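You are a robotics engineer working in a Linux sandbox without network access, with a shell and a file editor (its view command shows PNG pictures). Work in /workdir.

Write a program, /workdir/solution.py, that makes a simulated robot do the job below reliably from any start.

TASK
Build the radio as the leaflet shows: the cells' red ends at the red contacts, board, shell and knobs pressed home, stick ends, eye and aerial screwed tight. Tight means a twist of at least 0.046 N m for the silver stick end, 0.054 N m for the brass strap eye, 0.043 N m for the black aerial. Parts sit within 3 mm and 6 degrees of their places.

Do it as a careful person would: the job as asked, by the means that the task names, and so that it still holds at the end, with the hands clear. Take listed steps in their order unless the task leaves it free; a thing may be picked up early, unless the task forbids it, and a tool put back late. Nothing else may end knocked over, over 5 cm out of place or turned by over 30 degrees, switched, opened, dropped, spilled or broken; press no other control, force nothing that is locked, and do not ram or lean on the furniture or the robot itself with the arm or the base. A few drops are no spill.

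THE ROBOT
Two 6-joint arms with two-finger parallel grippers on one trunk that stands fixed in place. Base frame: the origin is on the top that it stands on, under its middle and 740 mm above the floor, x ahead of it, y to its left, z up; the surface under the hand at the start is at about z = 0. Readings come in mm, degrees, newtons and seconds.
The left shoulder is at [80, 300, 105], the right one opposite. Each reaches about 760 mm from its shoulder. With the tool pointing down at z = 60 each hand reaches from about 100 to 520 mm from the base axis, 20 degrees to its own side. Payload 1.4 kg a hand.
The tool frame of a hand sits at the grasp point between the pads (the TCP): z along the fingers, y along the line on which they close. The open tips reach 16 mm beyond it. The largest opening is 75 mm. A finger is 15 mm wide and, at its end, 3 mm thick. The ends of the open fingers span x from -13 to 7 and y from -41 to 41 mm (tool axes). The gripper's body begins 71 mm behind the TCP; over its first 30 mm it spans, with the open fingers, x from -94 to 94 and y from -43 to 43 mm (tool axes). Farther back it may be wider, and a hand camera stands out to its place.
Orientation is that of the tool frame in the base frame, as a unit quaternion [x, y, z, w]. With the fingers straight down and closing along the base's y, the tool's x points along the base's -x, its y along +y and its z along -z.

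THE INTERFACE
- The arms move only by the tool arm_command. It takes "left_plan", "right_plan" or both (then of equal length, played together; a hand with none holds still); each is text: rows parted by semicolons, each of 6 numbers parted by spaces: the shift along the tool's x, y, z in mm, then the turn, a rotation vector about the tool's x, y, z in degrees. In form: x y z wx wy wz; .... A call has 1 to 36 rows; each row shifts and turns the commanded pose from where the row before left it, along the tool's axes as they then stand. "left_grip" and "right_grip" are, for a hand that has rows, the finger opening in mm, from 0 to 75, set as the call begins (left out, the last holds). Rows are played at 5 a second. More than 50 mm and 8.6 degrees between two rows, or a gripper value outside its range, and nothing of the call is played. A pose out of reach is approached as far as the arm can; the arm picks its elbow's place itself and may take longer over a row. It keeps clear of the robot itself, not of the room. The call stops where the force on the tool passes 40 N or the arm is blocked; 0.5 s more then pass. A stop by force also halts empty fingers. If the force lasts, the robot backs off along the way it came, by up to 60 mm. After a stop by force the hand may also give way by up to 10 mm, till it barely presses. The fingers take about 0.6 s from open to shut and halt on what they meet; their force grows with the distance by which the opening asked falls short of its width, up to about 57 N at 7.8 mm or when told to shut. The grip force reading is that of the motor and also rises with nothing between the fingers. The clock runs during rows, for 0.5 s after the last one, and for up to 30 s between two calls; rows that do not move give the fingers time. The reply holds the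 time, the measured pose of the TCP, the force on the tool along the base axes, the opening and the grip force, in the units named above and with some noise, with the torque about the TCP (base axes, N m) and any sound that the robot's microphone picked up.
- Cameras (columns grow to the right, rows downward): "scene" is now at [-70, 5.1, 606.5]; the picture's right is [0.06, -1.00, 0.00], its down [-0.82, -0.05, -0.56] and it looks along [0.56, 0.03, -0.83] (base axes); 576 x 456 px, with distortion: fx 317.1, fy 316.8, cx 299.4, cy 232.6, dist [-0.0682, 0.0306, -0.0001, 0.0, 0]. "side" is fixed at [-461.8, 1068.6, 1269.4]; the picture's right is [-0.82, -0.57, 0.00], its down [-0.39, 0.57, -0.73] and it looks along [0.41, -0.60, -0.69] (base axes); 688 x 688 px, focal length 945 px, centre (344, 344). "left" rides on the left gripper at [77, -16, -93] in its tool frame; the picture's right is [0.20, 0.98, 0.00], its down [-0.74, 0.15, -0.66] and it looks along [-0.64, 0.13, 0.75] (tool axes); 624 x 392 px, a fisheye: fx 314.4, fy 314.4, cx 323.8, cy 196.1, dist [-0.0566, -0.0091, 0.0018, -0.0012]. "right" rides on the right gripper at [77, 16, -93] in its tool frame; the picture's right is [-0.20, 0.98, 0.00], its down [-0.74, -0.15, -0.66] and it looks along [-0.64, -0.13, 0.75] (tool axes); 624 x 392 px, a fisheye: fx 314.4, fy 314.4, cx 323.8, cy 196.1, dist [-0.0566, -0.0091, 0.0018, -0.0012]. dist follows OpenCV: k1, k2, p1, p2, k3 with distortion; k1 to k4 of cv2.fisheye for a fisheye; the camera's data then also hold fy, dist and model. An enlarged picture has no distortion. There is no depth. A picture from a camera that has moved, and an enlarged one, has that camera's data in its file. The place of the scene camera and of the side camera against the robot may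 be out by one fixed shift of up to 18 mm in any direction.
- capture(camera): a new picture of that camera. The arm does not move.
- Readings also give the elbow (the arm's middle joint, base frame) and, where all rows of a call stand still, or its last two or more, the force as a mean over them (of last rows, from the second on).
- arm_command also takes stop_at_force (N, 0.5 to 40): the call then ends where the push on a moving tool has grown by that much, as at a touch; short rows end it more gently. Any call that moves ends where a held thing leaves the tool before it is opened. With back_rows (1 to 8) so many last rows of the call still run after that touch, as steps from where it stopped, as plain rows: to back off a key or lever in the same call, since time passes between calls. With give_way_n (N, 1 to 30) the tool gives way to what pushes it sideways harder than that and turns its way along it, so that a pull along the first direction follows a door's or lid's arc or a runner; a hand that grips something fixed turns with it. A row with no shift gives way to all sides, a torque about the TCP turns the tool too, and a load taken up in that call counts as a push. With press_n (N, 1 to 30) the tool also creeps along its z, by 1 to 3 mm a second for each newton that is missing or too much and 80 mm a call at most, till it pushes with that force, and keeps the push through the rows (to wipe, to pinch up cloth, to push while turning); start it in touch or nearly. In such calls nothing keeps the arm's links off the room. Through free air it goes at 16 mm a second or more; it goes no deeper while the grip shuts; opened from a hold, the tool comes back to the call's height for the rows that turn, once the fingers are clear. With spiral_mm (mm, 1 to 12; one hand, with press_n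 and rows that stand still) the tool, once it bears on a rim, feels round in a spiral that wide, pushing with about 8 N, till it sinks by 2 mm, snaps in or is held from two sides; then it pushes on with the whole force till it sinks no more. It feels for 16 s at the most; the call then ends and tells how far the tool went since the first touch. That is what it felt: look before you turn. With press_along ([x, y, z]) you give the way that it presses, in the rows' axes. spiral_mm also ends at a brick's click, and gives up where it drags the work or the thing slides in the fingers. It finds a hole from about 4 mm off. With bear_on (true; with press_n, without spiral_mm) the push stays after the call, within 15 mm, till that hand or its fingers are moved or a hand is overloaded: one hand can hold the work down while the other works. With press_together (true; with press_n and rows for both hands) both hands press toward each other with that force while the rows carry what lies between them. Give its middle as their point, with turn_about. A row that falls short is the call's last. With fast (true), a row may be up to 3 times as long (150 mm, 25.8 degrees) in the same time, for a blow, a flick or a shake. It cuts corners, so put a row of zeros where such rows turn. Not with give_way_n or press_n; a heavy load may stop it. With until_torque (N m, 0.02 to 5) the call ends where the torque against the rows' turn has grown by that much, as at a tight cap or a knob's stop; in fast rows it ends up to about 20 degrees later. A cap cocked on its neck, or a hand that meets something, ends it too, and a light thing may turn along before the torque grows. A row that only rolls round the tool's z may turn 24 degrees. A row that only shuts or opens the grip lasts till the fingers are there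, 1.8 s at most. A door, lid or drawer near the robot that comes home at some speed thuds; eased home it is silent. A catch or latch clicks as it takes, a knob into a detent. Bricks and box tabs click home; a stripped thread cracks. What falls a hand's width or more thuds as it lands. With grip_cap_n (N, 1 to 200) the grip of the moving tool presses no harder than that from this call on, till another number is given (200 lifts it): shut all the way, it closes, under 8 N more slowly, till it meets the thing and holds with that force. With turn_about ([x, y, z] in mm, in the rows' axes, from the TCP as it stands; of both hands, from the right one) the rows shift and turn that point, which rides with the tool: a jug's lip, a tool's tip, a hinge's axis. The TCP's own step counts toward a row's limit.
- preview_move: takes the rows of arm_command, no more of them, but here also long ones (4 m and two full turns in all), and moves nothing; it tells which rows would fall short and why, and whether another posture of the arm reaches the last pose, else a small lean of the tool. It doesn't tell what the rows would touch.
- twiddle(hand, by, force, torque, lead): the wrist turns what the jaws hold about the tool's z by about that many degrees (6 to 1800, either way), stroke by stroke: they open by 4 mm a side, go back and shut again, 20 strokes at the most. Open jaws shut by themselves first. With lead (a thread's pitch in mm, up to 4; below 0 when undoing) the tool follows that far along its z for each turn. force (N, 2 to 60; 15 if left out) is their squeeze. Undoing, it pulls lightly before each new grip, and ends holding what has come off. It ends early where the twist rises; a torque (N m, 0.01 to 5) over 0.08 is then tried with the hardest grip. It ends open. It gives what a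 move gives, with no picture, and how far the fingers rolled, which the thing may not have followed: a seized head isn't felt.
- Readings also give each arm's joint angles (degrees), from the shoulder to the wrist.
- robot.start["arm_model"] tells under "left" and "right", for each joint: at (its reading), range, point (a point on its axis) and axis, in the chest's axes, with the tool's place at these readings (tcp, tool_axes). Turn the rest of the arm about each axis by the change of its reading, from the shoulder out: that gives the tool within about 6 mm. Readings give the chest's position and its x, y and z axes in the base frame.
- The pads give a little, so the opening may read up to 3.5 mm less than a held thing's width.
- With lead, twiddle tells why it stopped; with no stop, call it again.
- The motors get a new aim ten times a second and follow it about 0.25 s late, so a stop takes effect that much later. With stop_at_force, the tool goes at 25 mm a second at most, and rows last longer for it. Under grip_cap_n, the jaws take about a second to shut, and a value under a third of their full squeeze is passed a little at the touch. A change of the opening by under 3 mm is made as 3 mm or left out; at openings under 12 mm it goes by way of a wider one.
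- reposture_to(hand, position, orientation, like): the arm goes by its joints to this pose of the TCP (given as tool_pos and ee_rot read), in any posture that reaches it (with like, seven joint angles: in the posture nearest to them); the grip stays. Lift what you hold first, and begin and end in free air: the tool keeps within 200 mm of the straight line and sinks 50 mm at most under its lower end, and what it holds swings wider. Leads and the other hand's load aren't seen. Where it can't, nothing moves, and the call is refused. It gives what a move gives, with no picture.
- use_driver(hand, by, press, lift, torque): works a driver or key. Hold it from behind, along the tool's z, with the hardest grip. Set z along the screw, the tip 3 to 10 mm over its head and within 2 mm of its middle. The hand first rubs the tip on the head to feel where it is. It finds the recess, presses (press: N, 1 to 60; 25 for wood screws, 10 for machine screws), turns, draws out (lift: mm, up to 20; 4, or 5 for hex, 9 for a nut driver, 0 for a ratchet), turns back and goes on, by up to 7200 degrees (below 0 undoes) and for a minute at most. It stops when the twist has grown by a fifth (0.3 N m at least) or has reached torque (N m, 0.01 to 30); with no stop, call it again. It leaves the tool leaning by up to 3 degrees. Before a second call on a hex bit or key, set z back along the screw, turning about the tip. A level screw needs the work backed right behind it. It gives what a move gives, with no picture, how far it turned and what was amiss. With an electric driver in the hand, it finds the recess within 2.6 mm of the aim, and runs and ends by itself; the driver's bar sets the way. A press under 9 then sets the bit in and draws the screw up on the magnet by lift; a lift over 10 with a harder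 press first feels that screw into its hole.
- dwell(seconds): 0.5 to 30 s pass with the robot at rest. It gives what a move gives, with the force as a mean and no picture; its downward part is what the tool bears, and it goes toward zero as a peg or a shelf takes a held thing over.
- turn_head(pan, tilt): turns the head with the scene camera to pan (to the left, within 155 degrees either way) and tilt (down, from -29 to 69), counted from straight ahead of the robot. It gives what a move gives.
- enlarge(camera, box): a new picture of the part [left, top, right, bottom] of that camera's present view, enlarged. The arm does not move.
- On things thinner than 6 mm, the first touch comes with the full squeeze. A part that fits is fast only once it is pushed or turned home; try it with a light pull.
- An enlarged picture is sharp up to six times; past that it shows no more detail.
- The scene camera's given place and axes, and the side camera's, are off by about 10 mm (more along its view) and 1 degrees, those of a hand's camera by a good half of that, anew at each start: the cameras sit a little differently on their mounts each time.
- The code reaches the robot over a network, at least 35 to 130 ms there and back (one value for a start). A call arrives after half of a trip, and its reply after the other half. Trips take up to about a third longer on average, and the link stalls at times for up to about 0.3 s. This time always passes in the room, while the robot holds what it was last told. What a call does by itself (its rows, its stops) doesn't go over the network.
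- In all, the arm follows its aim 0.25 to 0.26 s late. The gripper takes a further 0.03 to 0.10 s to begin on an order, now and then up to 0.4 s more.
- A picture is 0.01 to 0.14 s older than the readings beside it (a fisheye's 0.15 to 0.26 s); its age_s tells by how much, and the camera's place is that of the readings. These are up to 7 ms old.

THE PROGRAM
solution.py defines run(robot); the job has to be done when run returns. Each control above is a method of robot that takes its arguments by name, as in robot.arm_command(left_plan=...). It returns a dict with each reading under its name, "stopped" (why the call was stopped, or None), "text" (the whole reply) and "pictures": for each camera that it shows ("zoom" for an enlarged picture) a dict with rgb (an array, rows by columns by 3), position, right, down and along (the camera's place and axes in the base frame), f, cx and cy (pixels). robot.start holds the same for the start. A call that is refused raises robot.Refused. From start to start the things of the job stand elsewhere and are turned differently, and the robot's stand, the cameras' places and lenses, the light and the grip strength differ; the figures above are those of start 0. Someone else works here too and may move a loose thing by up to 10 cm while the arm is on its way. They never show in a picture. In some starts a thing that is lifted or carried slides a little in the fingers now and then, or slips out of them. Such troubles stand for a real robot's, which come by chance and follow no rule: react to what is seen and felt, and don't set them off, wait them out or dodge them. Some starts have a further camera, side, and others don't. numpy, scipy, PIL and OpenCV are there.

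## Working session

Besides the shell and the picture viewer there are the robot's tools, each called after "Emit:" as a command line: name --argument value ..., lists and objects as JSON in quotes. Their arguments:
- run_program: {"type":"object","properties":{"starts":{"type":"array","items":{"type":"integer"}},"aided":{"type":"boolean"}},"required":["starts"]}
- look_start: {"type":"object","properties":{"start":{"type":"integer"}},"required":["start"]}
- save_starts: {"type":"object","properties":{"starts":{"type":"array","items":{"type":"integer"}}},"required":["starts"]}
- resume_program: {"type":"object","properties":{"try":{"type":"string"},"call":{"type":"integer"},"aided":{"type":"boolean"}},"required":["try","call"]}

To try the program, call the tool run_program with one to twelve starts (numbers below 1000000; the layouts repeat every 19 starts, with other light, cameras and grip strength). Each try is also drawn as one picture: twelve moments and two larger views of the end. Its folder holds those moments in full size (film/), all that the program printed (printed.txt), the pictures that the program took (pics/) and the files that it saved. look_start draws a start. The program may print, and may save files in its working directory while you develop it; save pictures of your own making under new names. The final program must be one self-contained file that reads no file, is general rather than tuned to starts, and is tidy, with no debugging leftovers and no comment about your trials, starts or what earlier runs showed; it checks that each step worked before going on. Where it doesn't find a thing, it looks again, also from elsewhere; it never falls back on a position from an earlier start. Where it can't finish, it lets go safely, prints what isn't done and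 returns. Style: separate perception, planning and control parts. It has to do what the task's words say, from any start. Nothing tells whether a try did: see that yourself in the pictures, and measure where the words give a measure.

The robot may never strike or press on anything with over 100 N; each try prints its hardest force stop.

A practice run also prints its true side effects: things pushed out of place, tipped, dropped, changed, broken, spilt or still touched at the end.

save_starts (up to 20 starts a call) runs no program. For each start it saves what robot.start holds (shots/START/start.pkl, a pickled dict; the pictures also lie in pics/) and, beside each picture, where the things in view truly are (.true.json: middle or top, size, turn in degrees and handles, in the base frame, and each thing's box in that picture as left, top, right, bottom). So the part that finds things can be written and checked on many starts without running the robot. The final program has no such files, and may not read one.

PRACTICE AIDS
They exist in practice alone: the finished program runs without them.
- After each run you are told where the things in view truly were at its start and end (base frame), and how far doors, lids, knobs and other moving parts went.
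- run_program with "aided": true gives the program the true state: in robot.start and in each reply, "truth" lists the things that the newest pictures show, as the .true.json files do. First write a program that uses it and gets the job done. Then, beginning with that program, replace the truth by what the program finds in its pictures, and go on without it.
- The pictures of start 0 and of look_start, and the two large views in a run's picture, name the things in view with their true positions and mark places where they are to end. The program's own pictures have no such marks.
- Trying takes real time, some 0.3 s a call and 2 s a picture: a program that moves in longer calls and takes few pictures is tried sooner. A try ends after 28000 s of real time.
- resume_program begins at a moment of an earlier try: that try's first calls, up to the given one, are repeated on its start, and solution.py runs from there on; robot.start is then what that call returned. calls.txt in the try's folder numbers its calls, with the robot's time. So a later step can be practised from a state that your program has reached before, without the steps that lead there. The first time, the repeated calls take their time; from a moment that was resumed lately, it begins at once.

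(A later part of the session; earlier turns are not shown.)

```bash
cd /workdir; cat src/a_geometry.py src/b_shape.py src/c_parts.py
```

```text
"""Builds the kit radio with two arms.

Parts of this file:
  geometry    poses and rotations
  shapes      what the kit's parts and the fingers look like
  perception  cameras, fitting shapes to pictures, finding parts
  arms        kinematics and the correction of the readings by sight
  planning    grasps, views, free places and paths
  control     moves and the skills made of them
  job         the leaflet's steps

Lengths are in mm, angles in degrees, forces in N. Poses are 4 x 4 matrices.
"""
import functools
import itertools
from dataclasses import dataclass, field

import cv2
import numpy as np
from scipy.spatial import ConvexHull
from scipy.spatial.transform import Rotation

# ======================================================================
# Geometry
# ======================================================================

X, Y, Z = np.eye(3)
DOWN = np.diag([-1.0, 1.0, -1.0])  # fingers straight down, hand camera toward the robot
UPWARD = np.outer(np.eye(4)[2], np.eye(4)[3])  # added to poses, it lifts them by a millimetre


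def rot_x(angle):
    c, s = np.cos(np.radians(angle)), np.sin(np.radians(angle))
    return np.array([[1, 0, 0], [0, c, -s], [0, s, c]])


def rot_y(angle):
    c, s = np.cos(np.radians(angle)), np.sin(np.radians(angle))
    return np.array([[c, 0, s], [0, 1, 0], [-s, 0, c]])


def rot_z(angle):
    c, s = np.cos(np.radians(angle)), np.sin(np.radians(angle))
    return np.array([[c, -s, 0], [s, c, 0], [0, 0, 1]])


def turn(vector):
    """Rotation matrix of a rotation vector."""
    return cv2.Rodrigues(np.radians(np.asarray(vector, float)))[0]


def turn_vector(R):
    return Rotation.from_matrix(R).as_rotvec(degrees=True)


def pose(position=(0, 0, 0), R=None):
    T = np.eye(4)
    T[:3, 3] = position
    if R is not None:
        T[:3, :3] = R
    return T


def inverse(T):
    return pose(-T[:3, :3].T @ T[:3, 3], T[:3, :3].T)


def apply(T, points):
    return np.asarray(points, float) @ T[:3, :3].T + T[:3, 3]


def shifted(T, shift):
    return pose(T[:3, 3] + shift, T[:3, :3])


def step_between(A, B):
    """Shift and turn, along A's own axes, that lead from pose A to pose B."""
    D = inverse(A) @ B
    return np.r_[D[:3, 3], turn_vector(D[:3, :3])]


def stepped(T, step):
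    return T @ pose(step[:3], turn(step[3:]))


def norm(vectors):
    return np.linalg.norm(vectors, axis=-1)


def unit(vectors):
    vectors = np.asarray(vectors, float)
    return vectors / (norm(vectors)[..., None] + 1e-12)


def angle_between(a, b):
    return np.degrees(np.arccos(np.clip(unit(a) @ unit(b), -1, 1)))


def turn_onto(a, b):
    """Smallest rotation that takes direction a to direction b."""
    axis = np.cross(a, b)
    if norm(axis) < 1e-9:
        axis = np.cross(a, X if abs(unit(a)[0]) < 0.9 else Y)
    return turn(unit(axis) * angle_between(a, b))


def heading(vector):
    return np.degrees(np.arctan2(vector[1], vector[0]))


# ======================================================================
# Shapes
# ======================================================================

def circle(count, start=0, end=360):
    """Level unit vectors, evenly spread between two headings."""
    a = np.radians(start + (end - start) * (np.arange(count) + 0.5) / count)
    return np.c_[np.cos(a), np.sin(a), 0 * a]


class Shape:
    """A rigid thing as a camera sees it: edges, painted spots, and convex solids that hide them."""

    SKIN = 0.25  # solids hide only what lies deeper than this behind their surface

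    def __init__(self, spacing=1.0):
        self.spacing = spacing
        self.edges = np.zeros((0, 6))    # point, tangent
        self.rounds = np.zeros((0, 8))   # slices of round bodies: centre, axis, radius, taper
        self.spots = np.zeros((0, 6))    # point, normal
        self.paints = np.zeros(0, str)   # the colour of each spot
        self.solids = []                 # corner points of each convex solid
        self._planes = None

    def _fractions(self, length):
        count = max(1, round(length / self.spacing))
        return (np.arange(count)[:, None] + 0.5) / count

    def line(self, a, b):
        a, b = np.array(a, float), np.array(b, float)
        points = a + self._fractions(norm(b - a)) * (b - a)
        self.edges = np.vstack([self.edges, np.c_[points, 0 * points + unit(b - a)]])
        return self

    def arc(self, centre, radius, start=0, end=360):
        radial = circle(max(round((end - start) / 36), round(np.radians(end - start) * radius / self.spacing)), start, end)
        self.edges = np.vstack([self.edges, np.c_[centre + radius * radial, np.cross(Z, radial)]])
        return self

    def rectangle(self, centre, size, radius=0):
        """A level outline, with round corners if a radius is given."""
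        half = np.r_[size, 0] / 2
        for k, signs in enumerate([(1, 1, 0), (-1, 1, 0), (-1, -1, 0), (1, -1, 0)]):
            inner = centre + (half - radius) * signs
            following = centre + (half - radius) * [-signs[1], signs[0], 0]
            out = rot_z(90 * k) @ Y * radius
            self.line(inner + out, following + out)
            if radius:
                self.arc(inner, radius, 90 * k, 90 * k + 90)
        return self

    def paint(self, colour, points, normal=Z):
        if colour:
            points = np.atleast_2d(points).astype(float)
            self.spots = np.vstack([self.spots, np.c_[points, 0 * points + normal]])
            self.paints = np.r_[self.paints, [colour] * len(points)]
        return self

    def solid(self, corners):
        self.solids.append(np.array(corners, float))
        self._planes = None
        return self

    def block(self, xy, size, low, high):
        """An upright box that hides what lies behind it, without edges of its own."""
        return self.solid([(xy[0] + i * size[0] / 2, xy[1] + j * size[1] / 2, z)
                           for i in (-1, 1) for j in (-1, 1) for z in (low, high)])

    def box(self, xy, size, low, high, colour=None, top=True):
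        """An upright box; its top stays unpainted if top is false."""
        self.rectangle(np.r_[xy, low], size).rectangle(np.r_[xy, high], size)
        for signs in itertools.product((-0.5, 0.5), repeat=2):
            self.line(np.r_[xy + np.multiply(size, signs), low], np.r_[xy + np.multiply(size, signs), high])
        centre, half = np.r_[xy, (low + high) / 2], np.r_[size, high - low] / 2
        for k, side in itertools.product(range(3), (-1, 1)):
            if top or (k, side) != (2, 1):
                face = np.roll([(side, u, v) for u in (-0.75, 0, 0.75) for v in (-0.75, 0, 0.75)], k, axis=1)
                self.paint(colour, centre + half * face, side * np.eye(3)[k])
        return self.block(xy, size, low, high)

    def lathe(self, xy, profile, rims=(), colour=None):
        """An upright round body from (height, radius) pairs; rims lists the pairs that show as edges."""
        for (z0, r0), (z1, r1) in zip(profile, profile[1:]):
            if z1 <= z0:
                continue
            taper = (r1 - r0) / (z1 - z0)
            for along in self._fractions(np.hypot(z1 - z0, r1 - r0))[:, 0]:
                self.rounds = np.vstack([self.rounds, np.r_[xy, z0 + along * (z1 - z0), Z, r0 + along * (r1 - r0), taper]])
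            self.solid(np.vstack([np.r_[xy, z] + r * circle(16) for z, r in ((z0, r0), (z1, r1))]))
            rings = min(6, round((z1 - z0) / 6)) if min(r0, r1) > 3 else 0
            for along in (np.arange(rings) + 0.5) / max(rings, 1):
                ring = np.r_[xy, z0 + along * (z1 - z0)] + (r0 + along * (r1 - r0)) * circle(10)
                self.paint(colour, ring, unit(circle(10) - taper * Z))
        for k in rims:
            self.arc(np.r_[xy, profile[k][0]], profile[k][1])
        return self

    def hoop(self, centre, radius, wire, colour):
        """A level ring of round wire."""
        radial = circle(round(2 * np.pi * radius / self.spacing))
        slices = np.c_[centre + radius * radial, np.cross(Z, radial), np.tile((wire, 0), (len(radial), 1))]
        self.rounds = np.vstack([self.rounds, slices])
        for a, b in zip(circle(12), np.roll(circle(12), 1, axis=0)):
            self.solid([centre + (radius + u) * d + v * Z for d in (a, b) for u, v, _ in wire * circle(6)])
        for side in (-1, 1):
            self.paint(colour, centre + radius * circle(8) + side * wire * Z, side * Z)
        return self

    def add(self, other, T=np.eye(4)):
        def moved(rows):
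            return np.c_[apply(T, rows[:, :3]), rows[:, 3:6] @ T[:3, :3].T, rows[:, 6:]]
        self.edges = np.vstack([self.edges, moved(other.edges)])
        self.rounds = np.vstack([self.rounds, moved(other.rounds)])
        self.spots = np.vstack([self.spots, moved(other.spots)])
        self.paints = np.r_[self.paints, other.paints]
        for corners in other.solids:
            self.solid(apply(T, corners))
        return self

    def corners(self):
        return np.vstack(self.solids)

    def planes(self):
        """The faces of all solids as rows (normal, offset), and the row at which each solid begins."""
        if self._planes is None:
            faces = [hull_faces(corners.round(4).tobytes()) for corners in self.solids]
            self._planes = np.vstack(faces).astype(np.float32), np.cumsum([0] + [len(f) for f in faces[:-1]])
        return self._planes

    def edges_from(self, eye):
        """Edge points and tangents, with the outlines that the round bodies have from this eye."""
        centres, axes, radii, tapers = np.split(self.rounds, [3, 6, 7], axis=1)
        height = ((eye - centres) * axes).sum(axis=1, keepdims=True)
        across = eye - centres - height * axes
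        cosine = (radii + tapers * height) / (norm(across)[:, None] + 1e-9)
        sideways = np.sqrt(np.clip(1 - cosine ** 2, 0, 1)) * np.cross(axes, unit(across))
        rows = [self.edges]
        for out in (cosine * unit(across) + sideways, cosine * unit(across) - sideways):
            rows.append(np.c_[centres + radii * out, unit(axes + tapers * out)][np.abs(cosine[:, 0]) < 1])
        return np.split(np.vstack(rows), 2, axis=1)

    def hides(self, points, eye, skin=SKIN):
        """For each point: does a solid lie between it and the eye?"""
        if not self.solids or not len(points):
            return np.zeros(len(points), bool)
        planes, starts = self.planes()
        at_point = planes[:, :3] @ points.T.astype(np.float32) + planes[:, 3:] + np.float32(skin)
        at_eye = planes[:, :3] @ eye[:, None].astype(np.float32) + planes[:, 3:] + np.float32(skin)
        change = at_point - at_eye
        crossing = at_point / np.where(np.abs(change) < 1e-6, np.float32(1e-6), change)
        enters = change > -1e-6
        first = np.maximum.reduceat(np.where(enters, crossing, 0), starts)
        last = np.minimum.reduceat(np.where(enters, 1, crossing), starts)
        return (np.maximum(first, 0) < np.minimum(last, 1)).any(axis=0)

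    def distance(self, points):
        """A lower bound of each point's distance from the solids, below zero inside them."""
        planes, starts = self.planes()
        return np.maximum.reduceat(planes[:, :3] @ points.T.astype(np.float32) + planes[:, 3:], starts).min(axis=0)


@functools.lru_cache(maxsize=4096)
def hull_faces(corner_bytes):
    return np.unique(ConvexHull(np.frombuffer(corner_bytes).reshape(-1, 3)).equations.round(4), axis=0)


# ======================================================================
# Shapes: the kit and the hand
#
# The radio's frame lies on the mat under the middle of the back shell,
# x to the right and y away from the robot. A part's frame lies in the
# middle of its underside, z up as it is built in.
# ======================================================================

O = (0, 0)
MAT_TOP = 8.0
MAT_CENTRE, MAT_SIZE = (0, 40), (840, 300)
THREAD_LENGTH, THREAD_TURN = 2.6, 1080.0


def mat_shape():
    """The mat with the jig, and the pegs and cradles that are part of it."""
    mat = Shape(3.0).rectangle(np.r_[MAT_CENTRE, 0], MAT_SIZE).block(MAT_CENTRE, MAT_SIZE, -MAT_TOP, 0)
    for side in (-1, 1):
        mat.box((side * 93.9, 0), (6, 60), 0, 4.8).box((0, side * 81.8), (70, 6), 0, 4.8)
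    for peg in [(-135, 45), (150, 140), (310, 65), (360, 65)]:
        mat.block(peg, (3.5, 3.5), 0, 7)
    for cradle in itertools.product((126, 174), (-74, -56, -24, -6)):
        mat.block(cradle, (6, 4), 0, 4)
    return mat


def leaflet_shape(width, foot):
    """The sheet on its stand, leaning back from the foot, as a stair of blocks."""
    sheet = Shape()
    for k in range(12):
        sheet.block((0, foot + 85 + 6.5 * k), (width, 170 - 13 * k), -MAT_TOP, 21 * (k + 1))
    return sheet


def stand_shape():
    """What the robot itself has standing on the table, in the base frame."""
    stand = Shape().lathe(O, [(0, 52), (48, 52)]).lathe(O, [(48, 38), (300, 38)])
    for side in (-1, 1):
        stand.block((60, side * 300), (72, 202), 0, 8).lathe((60, side * 300), [(0, 45), (95, 45)])
    return stand


def back_shape():
    back = Shape(1.5).block(O, (175, 151), 0, 4)
    back.paint('shell', [(x, y, 4) for x in (-65, -45, 45, 65) for y in (-36, -8, 16)])
    back.rectangle([0, 0, 12], (180, 156), 7.3).rectangle([0, 0, 12], (173.9, 149.9), 4.3)
    back.rectangle([0, 0, 0], (180, 156), 7.3)

    def pocket(xy, size):
        inner, wall = np.add(size, 0.87), 2.3
        for height, outline in [(4, inner), (10.8, inner), (4, inner + 2 * wall), (12, inner + 2 * wall)]:
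            back.rectangle(np.r_[xy, height], outline)
        for k in range(4):
            a, b = inner / 2 if k % 2 == 0 else inner[::-1] / 2
            section = [(0, 0), (0, 10.8), (wall - 0.3, 12), (wall, 12), (wall, 0)]
            corners = np.array([(a + out, end * (b + wall), z) for out, z in section for end in (-1, 1)])
            back.solid(corners @ rot_z(90 * k).T + np.r_[xy, 0])

    for side in (-1, 1):
        back.block((side * 88.5, 0), (3, 146), 0, 12).block((0, side * 76.5), (170, 3), 0, 12)
        for y in (38, -30):
            back.block((-side * 85.5, side * y), (2.4, 16), 0, 18)
        back.block((side * 27, 73.5), (12, 2.4), 0, 18)
        pocket((side * 54, 4), (42, 42))
        pocket((side * 73, 56), (16, 20))
        back.lathe((side * 44, 55), [(4, 6.95), (30, 6.95), (30, 4), (38.3, 4), (38.3, 3), (45.8, 3), (47, 2.27)],
                   (0, 1, 3, 6))
        back.lathe((side * 17, 25), [(9, 1.6), (14, 1.6), (15, 0.9)], (2,))
        back.box((side * 42, -60), (48, 8), 4, 5.5)
        for end in (-1, 1):
            back.box((side * 42 + end * 34.33, -60), (2.1, 9.8), 4, 17.8)
            for y in (-70.75, -49.25):
                back.box((side * 42 + end * 22, y), (5.8, 2.3), 4, 15.3)
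    pocket((0, 55), (44, 26))
    pocket((0, -33), (54, 20))
    back.block((0, -73.5), (9, 2.4), 0, 18).box((0, 14), (39.9, 29.9), 4, 8.9)
    return back.lathe((0, -11), [(4, 4), (36, 4), (36, 2.5), (43.5, 2.5), (45, 1.5)], (1, 4))


def board_shape():
    board = Shape().rectangle([0, 0, 3], (42, 32), 2.2).rectangle([0, 0, 0], (42, 32), 2.2).block(O, (41.4, 31.4), 0, 3)
    board.box((0, -2.5), (23.8, 16.8), 3, 14, 'silver').rectangle([0, 11, 4], (22.3, 4.1))
    board.paint('black', [(x, 11, 4) for x in (-9, -5.5, -2, 2, 5.5, 9)])
    for side in (-1, 1):
        board.arc([side * 17, 11, 3], 1.95)
        for y in (-12, -8, -4, 0):
            board.rectangle([side * 17, y, 3], (4.2, 2.2)).paint('brass', (side * 17, y, 3))
        board.paint('green', [(side * x, y, 3) for x, y in [(17, 5), (14, 6), (13, 14), (4, 14.5), (4, -14), (10, -14)]])
    return board.paint('green', [(x, y, 0) for x in (-12, 0, 12) for y in (-10, 0, 10)], -Z)


def cell_shape():
    cell = Shape(1.2).lathe(O, [(-32.5, 8.4), (-31.9, 9.05), (22, 9.05)], (0, 2), 'yellow')
    cell.lathe(O, [(22, 9.05), (30.9, 9.05), (31.5, 8.4)], (2,), 'red')
    return cell.lathe(O, [(31.5, 3.2), (32.5, 3.2)], (1,))


def module_shape():
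    module = Shape().box(O, (43.7, 25.7), 0.15, 24.9, 'purple')
    return module.lathe(O, [(24.9, 4.25), (34.9, 4.25), (34.9, 3), (41.5, 3), (43, 2)], (0, 1, 4))


def display_shape():
    display = Shape().box(O, (53.7, 19.7), 0.15, 27.6, 'black', top=False).rectangle([0, 0, 28.3], (44.1, 15.1))
    for x, y, length, width in [(-11.9, 0, 15.1, 9.1), (9.3, 3, 20.4, 3.2), (5.8, -2.9, 13.3, 3.2)]:
        display.rectangle([x, y, 28.3], (length, width))
    display.paint('black', [(x, y, 28.3) for x in (-17, -12, -7) for y in (-2.5, 0, 2.5)])
    return display.paint('screen', [(x, y, 28.3) for x in (14.5, 17, 19.5) for y in (-5, -2.5, 0)])


def gimbal_shape(colour):
    gimbal = Shape().box(O, (41.7, 41.7), 0.15, 25, colour)
    gimbal.lathe(O, [(25, 14), (29, 12.8), (32.3, 10.3), (35, 6.8), (36.2, 3.5)], (0,), 'black')
    return gimbal.lathe(O, [(36.2, 3.5), (37.4, 3.5), (37.4, 2.05), (45.4, 2.05), (47, 1.05)], (1, 4))


def switch_shape():
    switch = Shape().box(O, (15.7, 19.7), 0.15, 25.1, 'orange')
    return switch.lathe(O, [(25.1, 3.4), (33, 3.4), (33, 1.6), (45.6, 2.35), (48.1, 1.55)], (0, 1, 4))


def front_shape():
    front = Shape(1.5).rectangle([0, 0, 25], (180, 156), 7.4).rectangle([0, 0, 0], (180, 156), 7.4)
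    front.rectangle([0, -33, 25], (45.8, 15.8)).arc([0, 55, 25], 5.8).arc([0, -11, 25], 5.1)
    front.paint('black', [(x, -33, 25) for x in (-15, -5, 5, 15)])
    for side in (-1, 1):
        front.arc([side * 54, 4, 25], 15.95).arc([side * 54, 4, 25], 20.8)
        front.arc([side * 73, 56, 25], 4.8).arc([side * 44, 55, 25], 5.3)
        front.paint('black', [side * 54, 4, 25] + 18.4 * circle(4))
        front.paint('white', [(side * x, y, 25) for x in (28, 80) for y in (-68, -45, -18, 32, 70)])
    rounded = [(i * 82.6, j * 70.6, z) + 7.4 * out for i in (-1, 1) for j in (-1, 1) for z in (0, 25) for out in circle(16)]
    return front.solid(rounded)


def eye_shape():
    eye = Shape(0.8).lathe(O, [(0, 8), (9.9, 8), (11.1, 6.75)], (0, 1, 2), 'brass').arc([0, 0, 0], 2.8)
    return eye.add(Shape(0.8).hoop(np.zeros(3), 6.5, 1.45, 'brass'), pose((0, 0, 17), rot_x(90)))


def knob_shape():
    knob = Shape(0.8).lathe(O, [(0, 8.5), (14.8, 8.55), (16, 7.3)], (0, 1, 2), 'black').arc([0, 0, 0], 3.3)
    return knob.paint('black', 4 * circle(4) + 16 * Z).paint('black', 6 * circle(4), -Z)


def stick_end_shape():
    end = Shape(0.7).lathe(O, [(0, 6.03), (18.7, 6.05), (20, 4.8)], (0, 1, 2), 'silver')
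    return end.arc([0, 0, 0], 2.3).paint('silver', 2 * circle(3) + 20 * Z)


def aerial_shape():
    aerial = Shape(1.2).lathe(O, [(0, 7), (11.2, 7)], (0, 1), 'brass')
    return aerial.lathe(O, [(11.2, 6.2), (38.5, 6), (75.7, 4.2), (79, 2.8)], (3,), 'black')


@functools.lru_cache(maxsize=64)
def finger_shape(opening):
    """Both fingers in the tool's frame, as far as the hand's camera sees them."""
    fingers = Shape(1.5)
    for side in (-1, 1):
        def at(x, y, z):
            return x - 0.6, side * (y + opening / 2 + 0.08), z - 1.3
        front = [at(6.5, 0, 16), at(6.75, 0, 0), at(7.3, 2.3, -40)]
        outer = [at(6.5, 2.77, 16), at(6.9, 7.4, -11.3), at(7.3, 18.9, -40)]
        back = [at(-5.4, 0, 16), at(-27.4, 0.6, -10), at(-44.4, 1.7, -30)]
        for chain in (front, outer, back, [outer[0], front[0], back[0]]):
            for a, b in zip(chain, chain[1:]):
                fingers.line(a, b)
        fingers.solid(front[:2] + outer[:2] + back[:2] + [at(-5.4, 1, 16)])
        fingers.solid(front[1:] + outer[1:] + back[1:] + [at(7.5, 30, -62), at(7.5, 3, -62), at(-80, 3, -62)])
    return fingers


@dataclass(frozen=True)
class Hold:
    """Two opposite faces of a part by which the fingers can take it."""
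    centre: tuple   # the point between them, in the part's frame
    closing: tuple  # the direction across them; None for any direction across a round part
    width: float
    depth: float    # how far past the centre the fingertips go, coming from above


@dataclass(eq=False)
class Kind:
    name: str
    shape: Shape
    colour: str       # the colour by which it is found
    symmetry: int     # it looks the same this many times in a turn about its z; 0 if it is round
    rests: list       # the directions of its own frame that can point up when it lies on the table
    holds: list
    seats: list       # its poses in the radio's frame
    fastening: str    # 'set', 'press' or 'screw'
    entry: float      # height above its seat at which it first can touch its guides
    torque: float = 0.0
    spare: float = 0.0  # it is let go this far above its seat, where the fingers have no room to go on

    def __post_init__(self):
        self.corners = self.shape.corners()
        self.middle = (self.corners.min(axis=0) + self.corners.max(axis=0)) / 2
        self.radius = norm(self.corners - self.middle).max()
        self.spins = 0 if self.holds[0].closing is None else self.symmetry  # its symmetry to the fingers
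        self.depth_error = 0.6 + 22 / self.radius  # of the distance that its size in a picture tells
        self.stop = THREAD_LENGTH if self.fastening == 'screw' else self.spare  # it slides down to this height


def seats(*places, R=None):
    return [pose(place, R) for place in places]


def box_holds(size, height, depth):
    return [Hold((0, 0, height), tuple(axis), width, depth) for axis, width in zip((X, Y), size)]


MAT, BACK, STAND = mat_shape(), back_shape(), stand_shape()
WALLS = Shape().block((710, 0), (200, 2000), 0, 2000)
ANY_LEAFLET = leaflet_shape(760, 222)
BOARD = Kind('main board', board_shape(), 'silver', 1, [Z, -Z], [Hold((0, -2.5, 9), tuple(X), 24, 4.5)],
             seats((0, 14, 9)), 'press', 6)
CELL = Kind('cell', cell_shape(), 'yellow', 0, [X, Z, -Z], [Hold((0, 0, 0), None, 18, 4)],
            seats((-41.8, -60, 14.5), (42.2, -60, 14.5), R=rot_y(90)), 'set', 13, spare=3.5)
MODULE = Kind('radio module', module_shape(), 'purple', 2, [Z, X, Y], box_holds((44, 26), 17, 5),
              seats((0, 55, 4)), 'set', 8)
DISPLAY = Kind('display', display_shape(), 'black', 1, [Z, Y, -Y, -Z, X, -X], box_holds((54, 20), 18, 5),
               seats((0, -33, 4)), 'set', 8)
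RED_GIMBAL = Kind('red gimbal', gimbal_shape('red'), 'red', 4, [Z, X], box_holds((42, 42), 17, 5),
                  seats((-54, 4, 4)), 'set', 8)
BLUE_GIMBAL = Kind('blue gimbal', gimbal_shape('blue'), 'blue', 4, [Z, X], box_holds((42, 42), 17, 5),
                   seats((54, 4, 4)), 'set', 8)
SWITCH = Kind('switch', switch_shape(), 'orange', 2, [Z, X, Y], box_holds((16, 20), 17, 5),
              seats((-73, 56, 4), (73, 56, 4)), 'set', 8)
FRONT = Kind('front shell', front_shape(), 'white', 1, [Z], [Hold((0, -59.25, 21), tuple(Y), 37.5, 3)],
             seats((0, 0, 12)), 'press', 18, spare=4)
EYE = Kind('strap eye', eye_shape(), 'brass', 2, [Z, Y, X, X + Y, X - Y], [Hold((0, 0, 6), None, 16, 3.5)],
           seats((0, -11, 37)), 'screw', 8, 0.054)
KNOB = Kind('knob', knob_shape(), 'black', 0, [Z, X, -Z], [Hold((0, 0, 8), None, 17, 4)],
            seats((-44, 55, 38.3), (44, 55, 38.3)), 'press', 8.7)
STICK_END = Kind('stick end', stick_end_shape(), 'silver', 0, [Z, X, -Z], [Hold((0, 0, 12), None, 12, 6)],
                 seats((-54, 4, 43.3), (54, 4, 43.3)), 'screw', 7.7, 0.046)
AERIAL = Kind('aerial', aerial_shape(), 'black', 0, [Z, X], [Hold((0, 0, 7), None, 14, 4)],
              seats((0, 55, 38.9)), 'screw', 8.1, 0.043)
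LEAFLET_ORDER = [BOARD, CELL, MODULE, DISPLAY, RED_GIMBAL, BLUE_GIMBAL, SWITCH, FRONT, EYE, KNOB, STICK_END, AERIAL]
```

```bash
cd /workdir; cat src/d_camera.py src/e_fit.py src/f_find.py
```

```text
# ======================================================================
# Perception: cameras
# ======================================================================

class Lens:
    """Projects points of a camera's frame into its plain, distorted picture."""

    def __init__(self, data):
        self.focal = np.array([data['f'], data.get('fy', data['f'])])
        self.centre = np.array([data['cx'], data['cy']])
        self.size = np.array(data['rgb'].shape[1::-1])
        self.fisheye = data.get('model') == 'fisheye'
        self.dist = np.r_[data.get('dist', []), np.zeros(5)]

    def pixels(self, points):
        points = np.atleast_2d(points)
        k = self.dist
        radius = norm(points[:, :2]) + 1e-9
        if self.fisheye:
            t = np.arctan2(radius, points[:, 2])
            bent = t * (1 + k[0] * t ** 2 + k[1] * t ** 4 + k[2] * t ** 6 + k[3] * t ** 8)
        else:
            t = radius / np.maximum(points[:, 2], 1e-6)
            bent = t * (1 + k[0] * t ** 2 + k[1] * t ** 4 + k[4] * t ** 6)
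        return self.centre + self.focal * points[:, :2] * (bent / radius)[:, None]


def camera_pose(data):
    axes = np.array([data['right'], data['down'], data['along']], float).T
    u, _, v = np.linalg.svd(axes)
    return pose(data['position'], u @ v)


class Picture:
    """An enlarged, undistorted picture, with the camera's pose T as well as it is known."""

    def __init__(self, data, T=None, hiders=()):
        self.rgb = np.asarray(data['rgb'])
        self.f = data['f']
        self.centre = np.array([data['cx'], data['cy']], float)
        self.size = np.array(self.rgb.shape[1::-1])
        self.T = camera_pose(data) if T is None else T
        self.hiders = list(hiders)  # the camera's own hand, if it has one
        self.tones = cv2.GaussianBlur(np.log(self.rgb.astype(np.float32) + 12), (0, 0), 0.8)

    @property
    def eye(self):
        return self.T[:3, 3]

    def project(self, points):
        local = apply(inverse(self.T), points)
        return self.centre + self.f * local[..., :2] / np.maximum(local[..., 2:], 1e-6)

    def rays(self, pixels):
        flat = (np.asarray(pixels, float) - self.centre) / self.f
        return np.concatenate([flat, np.ones_like(flat[..., :1])], axis=-1) @ self.T[:3, :3].T

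    def at_height(self, pixels, height):
        rays = self.rays(pixels)
        return self.eye + rays * (height - self.eye[2]) / np.minimum(rays[..., 2:], -1e-3)

    def scale(self, point):
        """Pixels to the mm at this point."""
        return self.f / apply(inverse(self.T), point)[..., 2]

    def contains(self, pixels, margin=0):
        return ((pixels >= margin) & (pixels <= self.size - 1 - margin)).all(axis=-1)

    def sample(self, layer, pixels):
        pixels = np.asarray(pixels, np.float32)
        if not pixels.size:
            return np.zeros(pixels.shape[:-1] + layer.shape[2:])
        grid = pixels.reshape(len(pixels), -1, 2)
        values = cv2.remap(layer, grid, None, cv2.INTER_LINEAR, borderMode=cv2.BORDER_REPLICATE)
        return values.reshape(pixels.shape[:-1] + layer.shape[2:])


# ======================================================================
# Perception: fitting a shape to the edges in pictures
# ======================================================================

EDGE_CONTRAST = 0.035  # change of log colour per pixel at which an edge counts half


@dataclass
class Fit:
    T: np.ndarray            # the shape's pose
    support: float           # share of the visible edge points that lie on an edge of the picture
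    length: float            # mm of edge that were in view
    information: np.ndarray  # inverse covariance of a step along the shape's own axes


def hidden(points, eye, hiders):
    """For each point: does one of the hiders, given as (shape, pose, skin), stand in front of it?"""
    behind = np.zeros(len(points), bool)
    for shape, T, skin in hiders:
        back = inverse(T)
        behind |= shape.hides(apply(back, points), apply(back, eye), skin)
    return behind


class Outline:
    """The edge points of a shape that one picture can show."""

    def __init__(self, picture, shape, T, hiders=(), limit=900):
        eye = apply(inverse(T), picture.eye)
        points, tangents = shape.edges_from(eye)
        world = apply(T, points)
        keep = np.flatnonzero(picture.contains(picture.project(world), 4) & (picture.scale(world) > 0)
                              & (norm(np.cross(tangents, unit(points - eye))) > 0.25))
        stride = len(keep) // (2 * limit) + 1
        keep = keep[::stride]
        keep = keep[~shape.hides(points[keep], eye)]
        keep = keep[~hidden(world[keep], picture.eye, hiders)]
        self.picture, self.chosen, self.points, self.tangents = picture, keep, points[keep], tangents[keep]
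        self.spacing = shape.spacing * stride
        self.pixels = picture.project(world[keep])
        self.scale = picture.scale(world[keep])
        along = unit(picture.project(apply(T, self.points + 0.1 * self.tangents)) - self.pixels)
        self.normals = np.c_[-along[:, 1], along[:, 0]]
        self.found = self.strength = None

    def search(self, reach, count=4):
        """Notes the strongest edges within reach (mm) across each point, as offsets in pixels."""
        scale = np.median(self.scale)
        pitch = max(1.0, reach * scale / 16)
        half = int(np.ceil(reach * scale / pitch)) + 4
        offsets = pitch * np.arange(-half, half + 1)
        along = self.normals @ [[0, -1], [1, 0]]
        sideways = np.linspace(-1, 1, 5) * max(1.5, 0.5 * scale * min(self.spacing, 2.0))
        grid = (self.pixels[:, None, None] + offsets[:, None] * self.normals[:, None, None]
                + sideways[:, None, None] * along[:, None, None])
        profile = self.picture.sample(self.picture.tones, grid).mean(axis=1)
        slope = norm(profile[:, 3:-1] - profile[:, 1:-3] + 0.5 * (profile[:, 4:] - profile[:, :-4])) / 4
        left, middle, right = slope[:, :-2], slope[:, 1:-1], slope[:, 2:]
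        peaks = np.where((middle >= left) & (middle > right), middle, 0)
        best = np.argsort(-peaks, axis=1)[:, :count]
        left, middle, right, peaks = (np.take_along_axis(a, best, 1) for a in (left, middle, right, peaks))
        between = np.clip(0.5 * (left - right) / np.minimum(left - 2 * middle + right, -1e-9), -0.5, 0.5)
        self.found = offsets[best + 3] + pitch * between
        self.strength = peaks ** 2 / (peaks ** 2 + EDGE_CONTRAST ** 2)
        return self

    def misses(self, T):
        """How far (mm) each noted edge lies from its point at pose T, and how a step of T moves the point."""
        to_camera = inverse(self.picture.T) @ T
        local = apply(to_camera, self.points)
        pixels = self.picture.centre + self.picture.f * local[:, :2] / local[:, 2:]
        moved = ((pixels - self.pixels) * self.normals).sum(axis=1)
        pull = np.c_[self.normals, -(self.normals * local[:, :2]).sum(axis=1) / local[:, 2]] @ to_camera[:3, :3]
        return (self.found - moved[:, None]) / self.scale[:, None], np.c_[pull, np.radians(np.cross(self.points, pull))]

    def blur(self, spread):
        """The spread (mm) to allow, which is never finer than the pixels."""
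        return np.hypot(spread, 0.8 / self.scale)

    def votes(self, misses, spread):
        return self.strength * np.exp(-0.5 * (misses / self.blur(spread)[:, None]) ** 2)


def belief(T, shift, tilt, spin=None, axes=np.eye(3)):
    """Information matrix for steps of T, from tolerances along and about the given world axes."""
    shift, turns = np.broadcast_to(shift, 3), np.broadcast_to(tilt, 3).astype(float)
    if spin is not None:
        turns[2] = spin
    local = np.kron(np.eye(2), axes.T @ T[:3, :3])
    return local.T @ np.diag(1.0 / np.r_[shift, turns] ** 2) @ local


def fit_shape(pictures, shape, T, prior, hiders=None, reaches=(4.0, 2.0, 1.0), expected=None):
    """Moves the shape from pose T until its edges lie on those of the pictures.

    The prior (an information matrix) holds it near the expected pose, or else near T.
    hiders gives for each picture the (shape, pose, skin) of what may stand in front.
    """
    expected = T if expected is None else expected
    hiders = hiders or [()] * len(pictures)
    information, outlines = np.zeros((6, 6)), []
    for reach in reaches:
        outlines = [Outline(p, shape, T, h) for p, h in zip(pictures, hiders)]
        outlines = [o.search(reach) for o in outlines if len(o.points) > 5]
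        for spread in reach * np.array([0.5, 0.35, 0.25, 0.17, 0.12, 0.12]):
            information, gradient = np.zeros((6, 6)), -prior @ step_between(expected, T)
            for outline in outlines:
                misses, slopes = outline.misses(T)
                votes = outline.votes(misses, spread)
                votes /= votes.sum(axis=1, keepdims=True) + 0.25
                votes *= (outline.spacing / 5.0 / outline.blur(max(spread / 2, 0.12)) ** 2)[:, None]
                information += (slopes.T * votes.sum(axis=1)) @ slopes
                gradient += slopes.T @ (votes * misses).sum(axis=1)
            T = stepped(T, np.linalg.solve(information + prior, gradient))
    length = sum(o.spacing * len(o.points) for o in outlines)
    agreeing = sum(o.spacing * o.votes(o.misses(T)[0], 0.25).max(axis=1).sum() for o in outlines)
    return Fit(T, agreeing / max(length, 1.0), length, information)


# ======================================================================
# Perception: finding a part in a picture
# ======================================================================

# Each colour as log red/green, log blue/green, the spread of these, and its
# range of log brightness against the mat.
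PAINTS = {
    'red': (1.00, -0.09, 0.28, -1.7, 1.0), 'orange': (0.58, -0.88, 0.22, -1.2, 1.0),
    'yellow': (0.15, -0.95, 0.22, -0.6, 1.5), 'brass': (0.10, -0.76, 0.25, -1.0, 1.2),
    'blue': (-0.66, 0.48, 0.25, -1.1, 1.0), 'purple': (0.50, 0.76, 0.25, -1.5, 1.0),
    'green': (-0.72, -0.38, 0.18, -1.2, 0.0), 'screen': (-0.13, -0.21, 0.18, -0.1, 1.5),
    'black': (-0.04, 0.00, 0.30, -4.0, -0.55), 'silver': (-0.03, -0.02, 0.19, -0.75, 1.5),
    'shell': (-0.04, 0.04, 0.2, -1.6, 0.1), 'white': (0.01, -0.01, 0.15, 0.0, 1.5), 'mat': (-0.37, -0.22, 0.14, -1.0, 1.0)}
EDGE_DIRECTIONS = 8


def hue_likeness(tones, colour):
    red, blue, spread = PAINTS[colour][:3]
    distance = (tones[..., 0] - tones[..., 1] - red) ** 2 + (tones[..., 2] - tones[..., 1] - blue) ** 2
    return np.exp(-0.5 * (distance / spread ** 2) ** 2)


def mat_brightness(tones):
    """The log brightness that the mat has in this light, from the mat or else from the table."""
    tones = tones[::4, ::4].reshape(-1, 3)
    green = hue_likeness(tones, 'mat') > 0.5
    return np.median(tones[green, 1]) if green.mean() > 0.1 else np.percentile(tones[:, 1], 70) - 0.3


def likeness(tones, level, colour):
    """How well, from 0 to 1, these pixels show the colour."""
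    low, high = PAINTS[colour][3:]
    brightness = tones[..., 1] - level
    return hue_likeness(tones, colour) * np.clip(0.5 + 3 * np.minimum(brightness - low, high - brightness), 0, 1)


def structure(tones):
    """The entries xx, yy, xy of the structure tensor of each pixel."""
    gx, gy = cv2.Sobel(tones, cv2.CV_32F, 1, 0) / 8, cv2.Sobel(tones, cv2.CV_32F, 0, 1) / 8
    return (gx * gx).sum(axis=2), (gy * gy).sum(axis=2), (gx * gy).sum(axis=2)


def visible_spots(picture, shape, T, hiders=()):
    """Pixels, colours and weights of the painted spots that the picture can show."""
    eye = apply(inverse(T), picture.eye)
    points, normals = shape.spots[:, :3], shape.spots[:, 3:]
    pixels = picture.project(apply(T, points))
    keep = np.flatnonzero(((unit(eye - points) * normals).sum(axis=1) > 0.25) & picture.contains(pixels, 2))
    keep = keep[~shape.hides(points[keep], eye)]
    keep = keep[~hidden(apply(T, points[keep]), picture.eye, hiders)]
    _, group, counts = np.unique(shape.paints[keep], return_inverse=True, return_counts=True)
    weights = counts[group] ** -0.5
    return pixels[keep], shape.paints[keep], weights / max(weights.sum(), 1e-9)


def colour_agreement(picture, shape, T, hiders=()):
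    pixels, colours, weights = visible_spots(picture, shape, T, hiders)
    tones, level = picture.sample(picture.tones, pixels), mat_brightness(picture.tones)
    return sum(likeness(tones[colours == c], level, c) @ weights[colours == c] for c in set(colours))


class Matcher:
    """Slides the looks of a shape over a coarse cut-out of a picture."""

    RADIUS = 24  # pixels that the shape's radius takes in the cut-out

    def __init__(self, picture, shape, centre, radius, reach):
        self.picture, self.shape, self.colours = picture, shape, sorted(set(shape.paints))
        scale = picture.scale(centre)
        self.zoom = min(1.0, self.RADIUS / (radius * scale))
        self.reach = int(np.ceil(reach * scale * self.zoom))
        half = int(1.7 * radius * scale * self.zoom) + self.reach
        self.origin = picture.project(centre) - half / self.zoom
        smooth = cv2.GaussianBlur(picture.tones, (0, 0), 0.4 / self.zoom)
        to_cut = self.zoom * np.c_[np.eye(2), -self.origin]
        tones = cv2.warpAffine(smooth, to_cut, (2 * half + 1,) * 2, borderMode=cv2.BORDER_REPLICATE)
        xx, yy, xy = structure(tones)
        direction, strength = np.arctan2(2 * xy, xx - yy) / 2, (xx + yy) / (xx + yy + 0.05 ** 2)
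        layers = [cv2.GaussianBlur(strength * np.cos(direction - np.pi * k / EDGE_DIRECTIONS) ** 8, (0, 0), 0.8)
                  for k in range(EDGE_DIRECTIONS)]
        level = mat_brightness(picture.tones)
        layers += [likeness(tones, level, colour) for colour in self.colours]
        self.windows = np.lib.stride_tricks.sliding_window_view(
            np.array(layers, np.float32), (2 * self.reach + 1,) * 2, axis=(1, 2))

    def _votes(self, layers, pixels):
        cells = np.round((pixels - self.origin) * self.zoom).astype(int) - self.reach
        columns, rows = np.clip(cells, 0, self.windows.shape[1] - 1).T
        return self.windows[layers, rows, columns]

    def slide(self, T, middle, hiders=()):
        """The best score of the shape so turned, and its pose there, at the same height."""
        outline = Outline(self.picture, self.shape, T, hiders, limit=80)
        if len(outline.points) < 10:
            return 0.0, T
        directions = np.arctan2(outline.normals[:, 1], outline.normals[:, 0]) * EDGE_DIRECTIONS / np.pi
        scores = self._votes(np.round(directions).astype(int) % EDGE_DIRECTIONS, outline.pixels).mean(axis=0)
        pixels, colours, weights = visible_spots(self.picture, self.shape, T, hiders)
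        if len(pixels):
            layers = EDGE_DIRECTIONS + np.searchsorted(self.colours, colours)
            scores = scores + 0.4 * np.tensordot(weights, self._votes(layers, pixels), 1)
        row, column = np.unravel_index(scores.argmax(), scores.shape)
        centre = apply(T, middle)
        pixel = self.picture.project(centre) + (np.array([column, row]) - self.reach) / self.zoom
        return scores.max(), shifted(T, self.picture.at_height(pixel, centre[2]) - centre)


def narrowing(reach):
    """Search reaches that halve down to about a millimetre."""
    return np.geomspace(max(reach, 2.0), 1.0, max(2, round(np.log2(reach)) + 1))


def resting_turns(kind, step=8.0):
    """All the ways in which a part of this kind can lie on a level surface."""
    for up in kind.rests:
        period = 360 if abs(up[2]) < 0.5 else 360 / kind.symmetry if kind.symmetry else step
        for yaw in np.linspace(0, period, round(period / step), endpoint=False):
            yield rot_z(yaw) @ turn_onto(up, Z)


def underside(shape, T):
    """Points along the edges and the lowest lines of a shape at pose T."""
    centres, axes, radii = shape.rounds[:, :3], shape.rounds[:, 3:6], shape.rounds[:, 6:7]
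    lowest = centres - radii * unit(T[2, :3] - axes * (axes @ T[2, :3])[:, None])
    return apply(T, np.vstack([shape.edges[:, :3], lowest]))


def same_look(kind, A, B, shift=4.0, angle=20.0):
    """Do two poses of a part come to the same, as far as its symmetry lets one tell?"""
    if norm(apply(A, kind.middle) - apply(B, kind.middle)) > shift:
        return False
    return norm(step_between(A, nearest_twin(kind.symmetry, B, A))[3:]) < angle


def nearest_twin(symmetry, T, like):
    """Among the poses that this symmetry makes the same as T, the one that is turned most like the other."""
    D = T[:3, :3].T @ like[:3, :3]
    spin = np.degrees(np.arctan2(D[1, 0] - D[0, 1], D[0, 0] + D[1, 1]))
    if symmetry:
        spin = round(spin * symmetry / 360) * 360 / symmetry
    return T @ pose(R=rot_z(spin))


@dataclass
class Sighting:
    T: np.ndarray
    score: float         # from 0 to 1, by edges and colours
    lead: float = 1.0    # by how much it beats the best different reading of the picture


def judge(picture, kind, fit, hiders=()):
    colours = colour_agreement(picture, kind.shape, fit.T, hiders)
    return Sighting(fit.T, fit.support * (0.3 + 0.7 * colours) if fit.length > kind.radius else 0.0)


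def along_sight(picture, kind, T, point, expected, tolerances):
    """Slides a fitted part along the line of sight to one of its points, toward where that point is expected."""
    seen, weights = apply(T, point), np.power(tolerances, -2.0)
    ray = unit(seen - picture.eye)
    return shifted(T, ray * (weights * ray @ (expected - seen)) / (weights @ ray ** 2 + kind.depth_error ** -2))


def fit_resting(picture, kind, T, ground, hiders=()):
    """Fits a part that rests on the ground, a height map: level if it can be, else leaning."""
    shape, reaches = kind.shape, narrowing(0.14 * kind.radius)

    def settled(T):
        points = underside(shape, T)
        return shifted(T, -Z * (points[:, 2] - ground.floor(points)).min())

    fit = fit_shape([picture], shape, T, belief(T, (10, 10, 1), 0.7, 15), [hiders], reaches)
    fit = leaning = fit_shape([picture], shape, fit.T, belief(T, (10, 10, 3), 0.7, 15), [hiders], reaches[-1:], T)
    for tolerance, reach in ((5, reaches), (2, reaches[-2:])):
        expected = settled(leaning.T)
        leaning = fit_shape([picture], shape, leaning.T, belief(expected, (10, 10, tolerance), 10, 15),
                            [hiders], reach, expected)
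    uneven = np.ptp(ground.floor(underside(shape, leaning.T)[:, None] + 4 * circle(4))) > 1
    if leaning.support > fit.support + (0.03 if uneven or kind is EYE else 0.08):
        fit = leaning
    sighting = judge(picture, kind, fit, hiders)
    expected = apply(settled(fit.T), kind.middle)
    sighting.T = along_sight(picture, kind, fit.T, kind.middle, expected, (99, 99, 0.5))
    return sighting


def locate(picture, kind, near, reach, ground, hiders=(), tries=5):
    """Looks for a resting part within reach of a point, however it may lie."""
    floor = ground.floor(near[None])[0]
    matcher = Matcher(picture, kind.shape, near, kind.radius, reach + 0.5 * kind.radius)
    matches = []
    for R in resting_turns(kind):
        height = floor - ((kind.corners - kind.middle) @ R[2]).min()
        centre = picture.at_height(picture.project(near), height)
        matches.append(matcher.slide(pose(centre - R @ kind.middle, R), kind.middle, hiders))
    matches.sort(key=lambda match: -match[0])
    starts = []
    for score, T in matches:
        if len(starts) < tries and score > 0.8 * matches[0][0] and not any(same_look(kind, T, S) for S in starts):
            starts.append(T)
    sightings = []
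    for T in starts:
        centre = apply(T, kind.middle)
        lift = ground.floor(centre[None])[0] - floor
        T = shifted(T, picture.at_height(picture.project(centre), centre[2] + lift) - centre)
        sightings.append(fit_resting(picture, kind, T, ground, hiders))
    return best_of(kind, sightings)


def best_of(kind, sightings):
    best = max(sightings, key=lambda s: s.score)
    rivals = [s.score for s in sightings if not same_look(kind, s.T, best.T, kind.radius / 2, 35)]
    return Sighting(best.T, best.score, best.score - max(rivals, default=0.0))


def find_radio(picture, guess, reach, yaws, tilt):
    """Fits the back shell to a picture whose camera may be far from where it is thought to be."""
    matcher = Matcher(picture, BACK, guess[:3, 3], 75, reach)
    matches = sorted((matcher.slide(guess @ pose(R=rot_z(yaw)), 8 * Z, picture.hiders) for yaw in yaws), key=lambda m: -m[0])
    fits = []
    for T, first in itertools.product([matches[0][1], guess, matches[1][1]], (6, 14)):
        fit = fit_shape([picture], BACK, T, belief(T, 20, tilt), [picture.hiders], narrowing(first))
        fits.append(fit_shape([picture], BACK, fit.T, belief(T, 40, 2 * tilt), [picture.hiders], (2, 1, 0.7)))
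        if fits[-1].support > 0.68:
            break
    return max(fits, key=lambda fit: fit.support)


def find_fingers(pictures, openings):
    """Fits the fingers to pictures that are posed in the tool's frame, each with its own opening."""
    prior, first = belief(np.eye(4), 6, 0.6), finger_shape(openings[0])
    starts = [pose(shift) for shift in itertools.product((-7, 0, 7), (-6, 0, 6), (-7, 0, 7))]
    rough = [fit_shape(pictures[:1], first, T, prior, reaches=(4, 2), expected=np.eye(4)) for T in starts]
    T = max(rough, key=lambda fit: fit.support).T
    return [fit_shape([picture], finger_shape(opening), T, prior, reaches=(2, 1, 0.7), expected=np.eye(4))
            for picture, opening in zip(pictures, openings)]


def fit_held(picture, kind, T, tolerances):
    """Fits a part between the fingers, where it is expected or else where it has slid or swung to.

    The tolerances tell how far the point at which it is held may have moved along the base's axes.
    """
    axes, hiders = picture.tool[:3, :3], [picture.hiders]
    held_at = apply(inverse(T) @ picture.tool, 12 * Z)

    def fitted(start, slide, swing, reaches):
        fit = fit_shape([picture], kind.shape, start, belief(T, (slide, 0.5, slide), (0.5, swing, 0.5), axes=axes),
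                        hiders, reaches, T)
        return fit_shape([picture], kind.shape, fit.T, belief(T, slide + 2, (0.5, swing, 0.5), axes=axes),
                         hiders, (1, 0.8), T)

    firm = fitted(T, 0.8, 0.6, (3, 1.5))
    hinge = picture.tool @ pose(12 * Z)
    starts = [shifted(T, -drop * Z) for drop in (0, 5)]
    starts += [hinge @ pose(R=rot_y(swing)) @ inverse(hinge) @ T for swing in (-12, 12)]
    loose = max((fitted(start, 4, 10, (5, 2.5, 1.5)) for start in starts), key=lambda fit: fit.support)
    sighting = judge(picture, kind, loose if loose.support > firm.support + 0.06 else firm, picture.hiders)
    sighting.T = along_sight(picture, kind, sighting.T, held_at, hinge[:3, 3], tolerances)
    return sighting


def come_to_rest(kind, T, ground):
    """The pose into which a part that is let go at pose T will most likely settle."""
    upward = T[2, :3]
    choices = [Z, -Z, unit(upward * (1, 1, 0))] if not kind.spins else [side * axis for side in (1, -1) for axis in (X, Y, Z)]
    R = turn_onto(T[:3, :3] @ max(choices, key=lambda up: up @ upward), Z) @ T[:3, :3]
    centre = apply(T, kind.middle)
    centre[2] = ground.floor(centre) - ((kind.corners - kind.middle) @ R[2]).min()
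    return pose(centre - R @ kind.middle, R)
```

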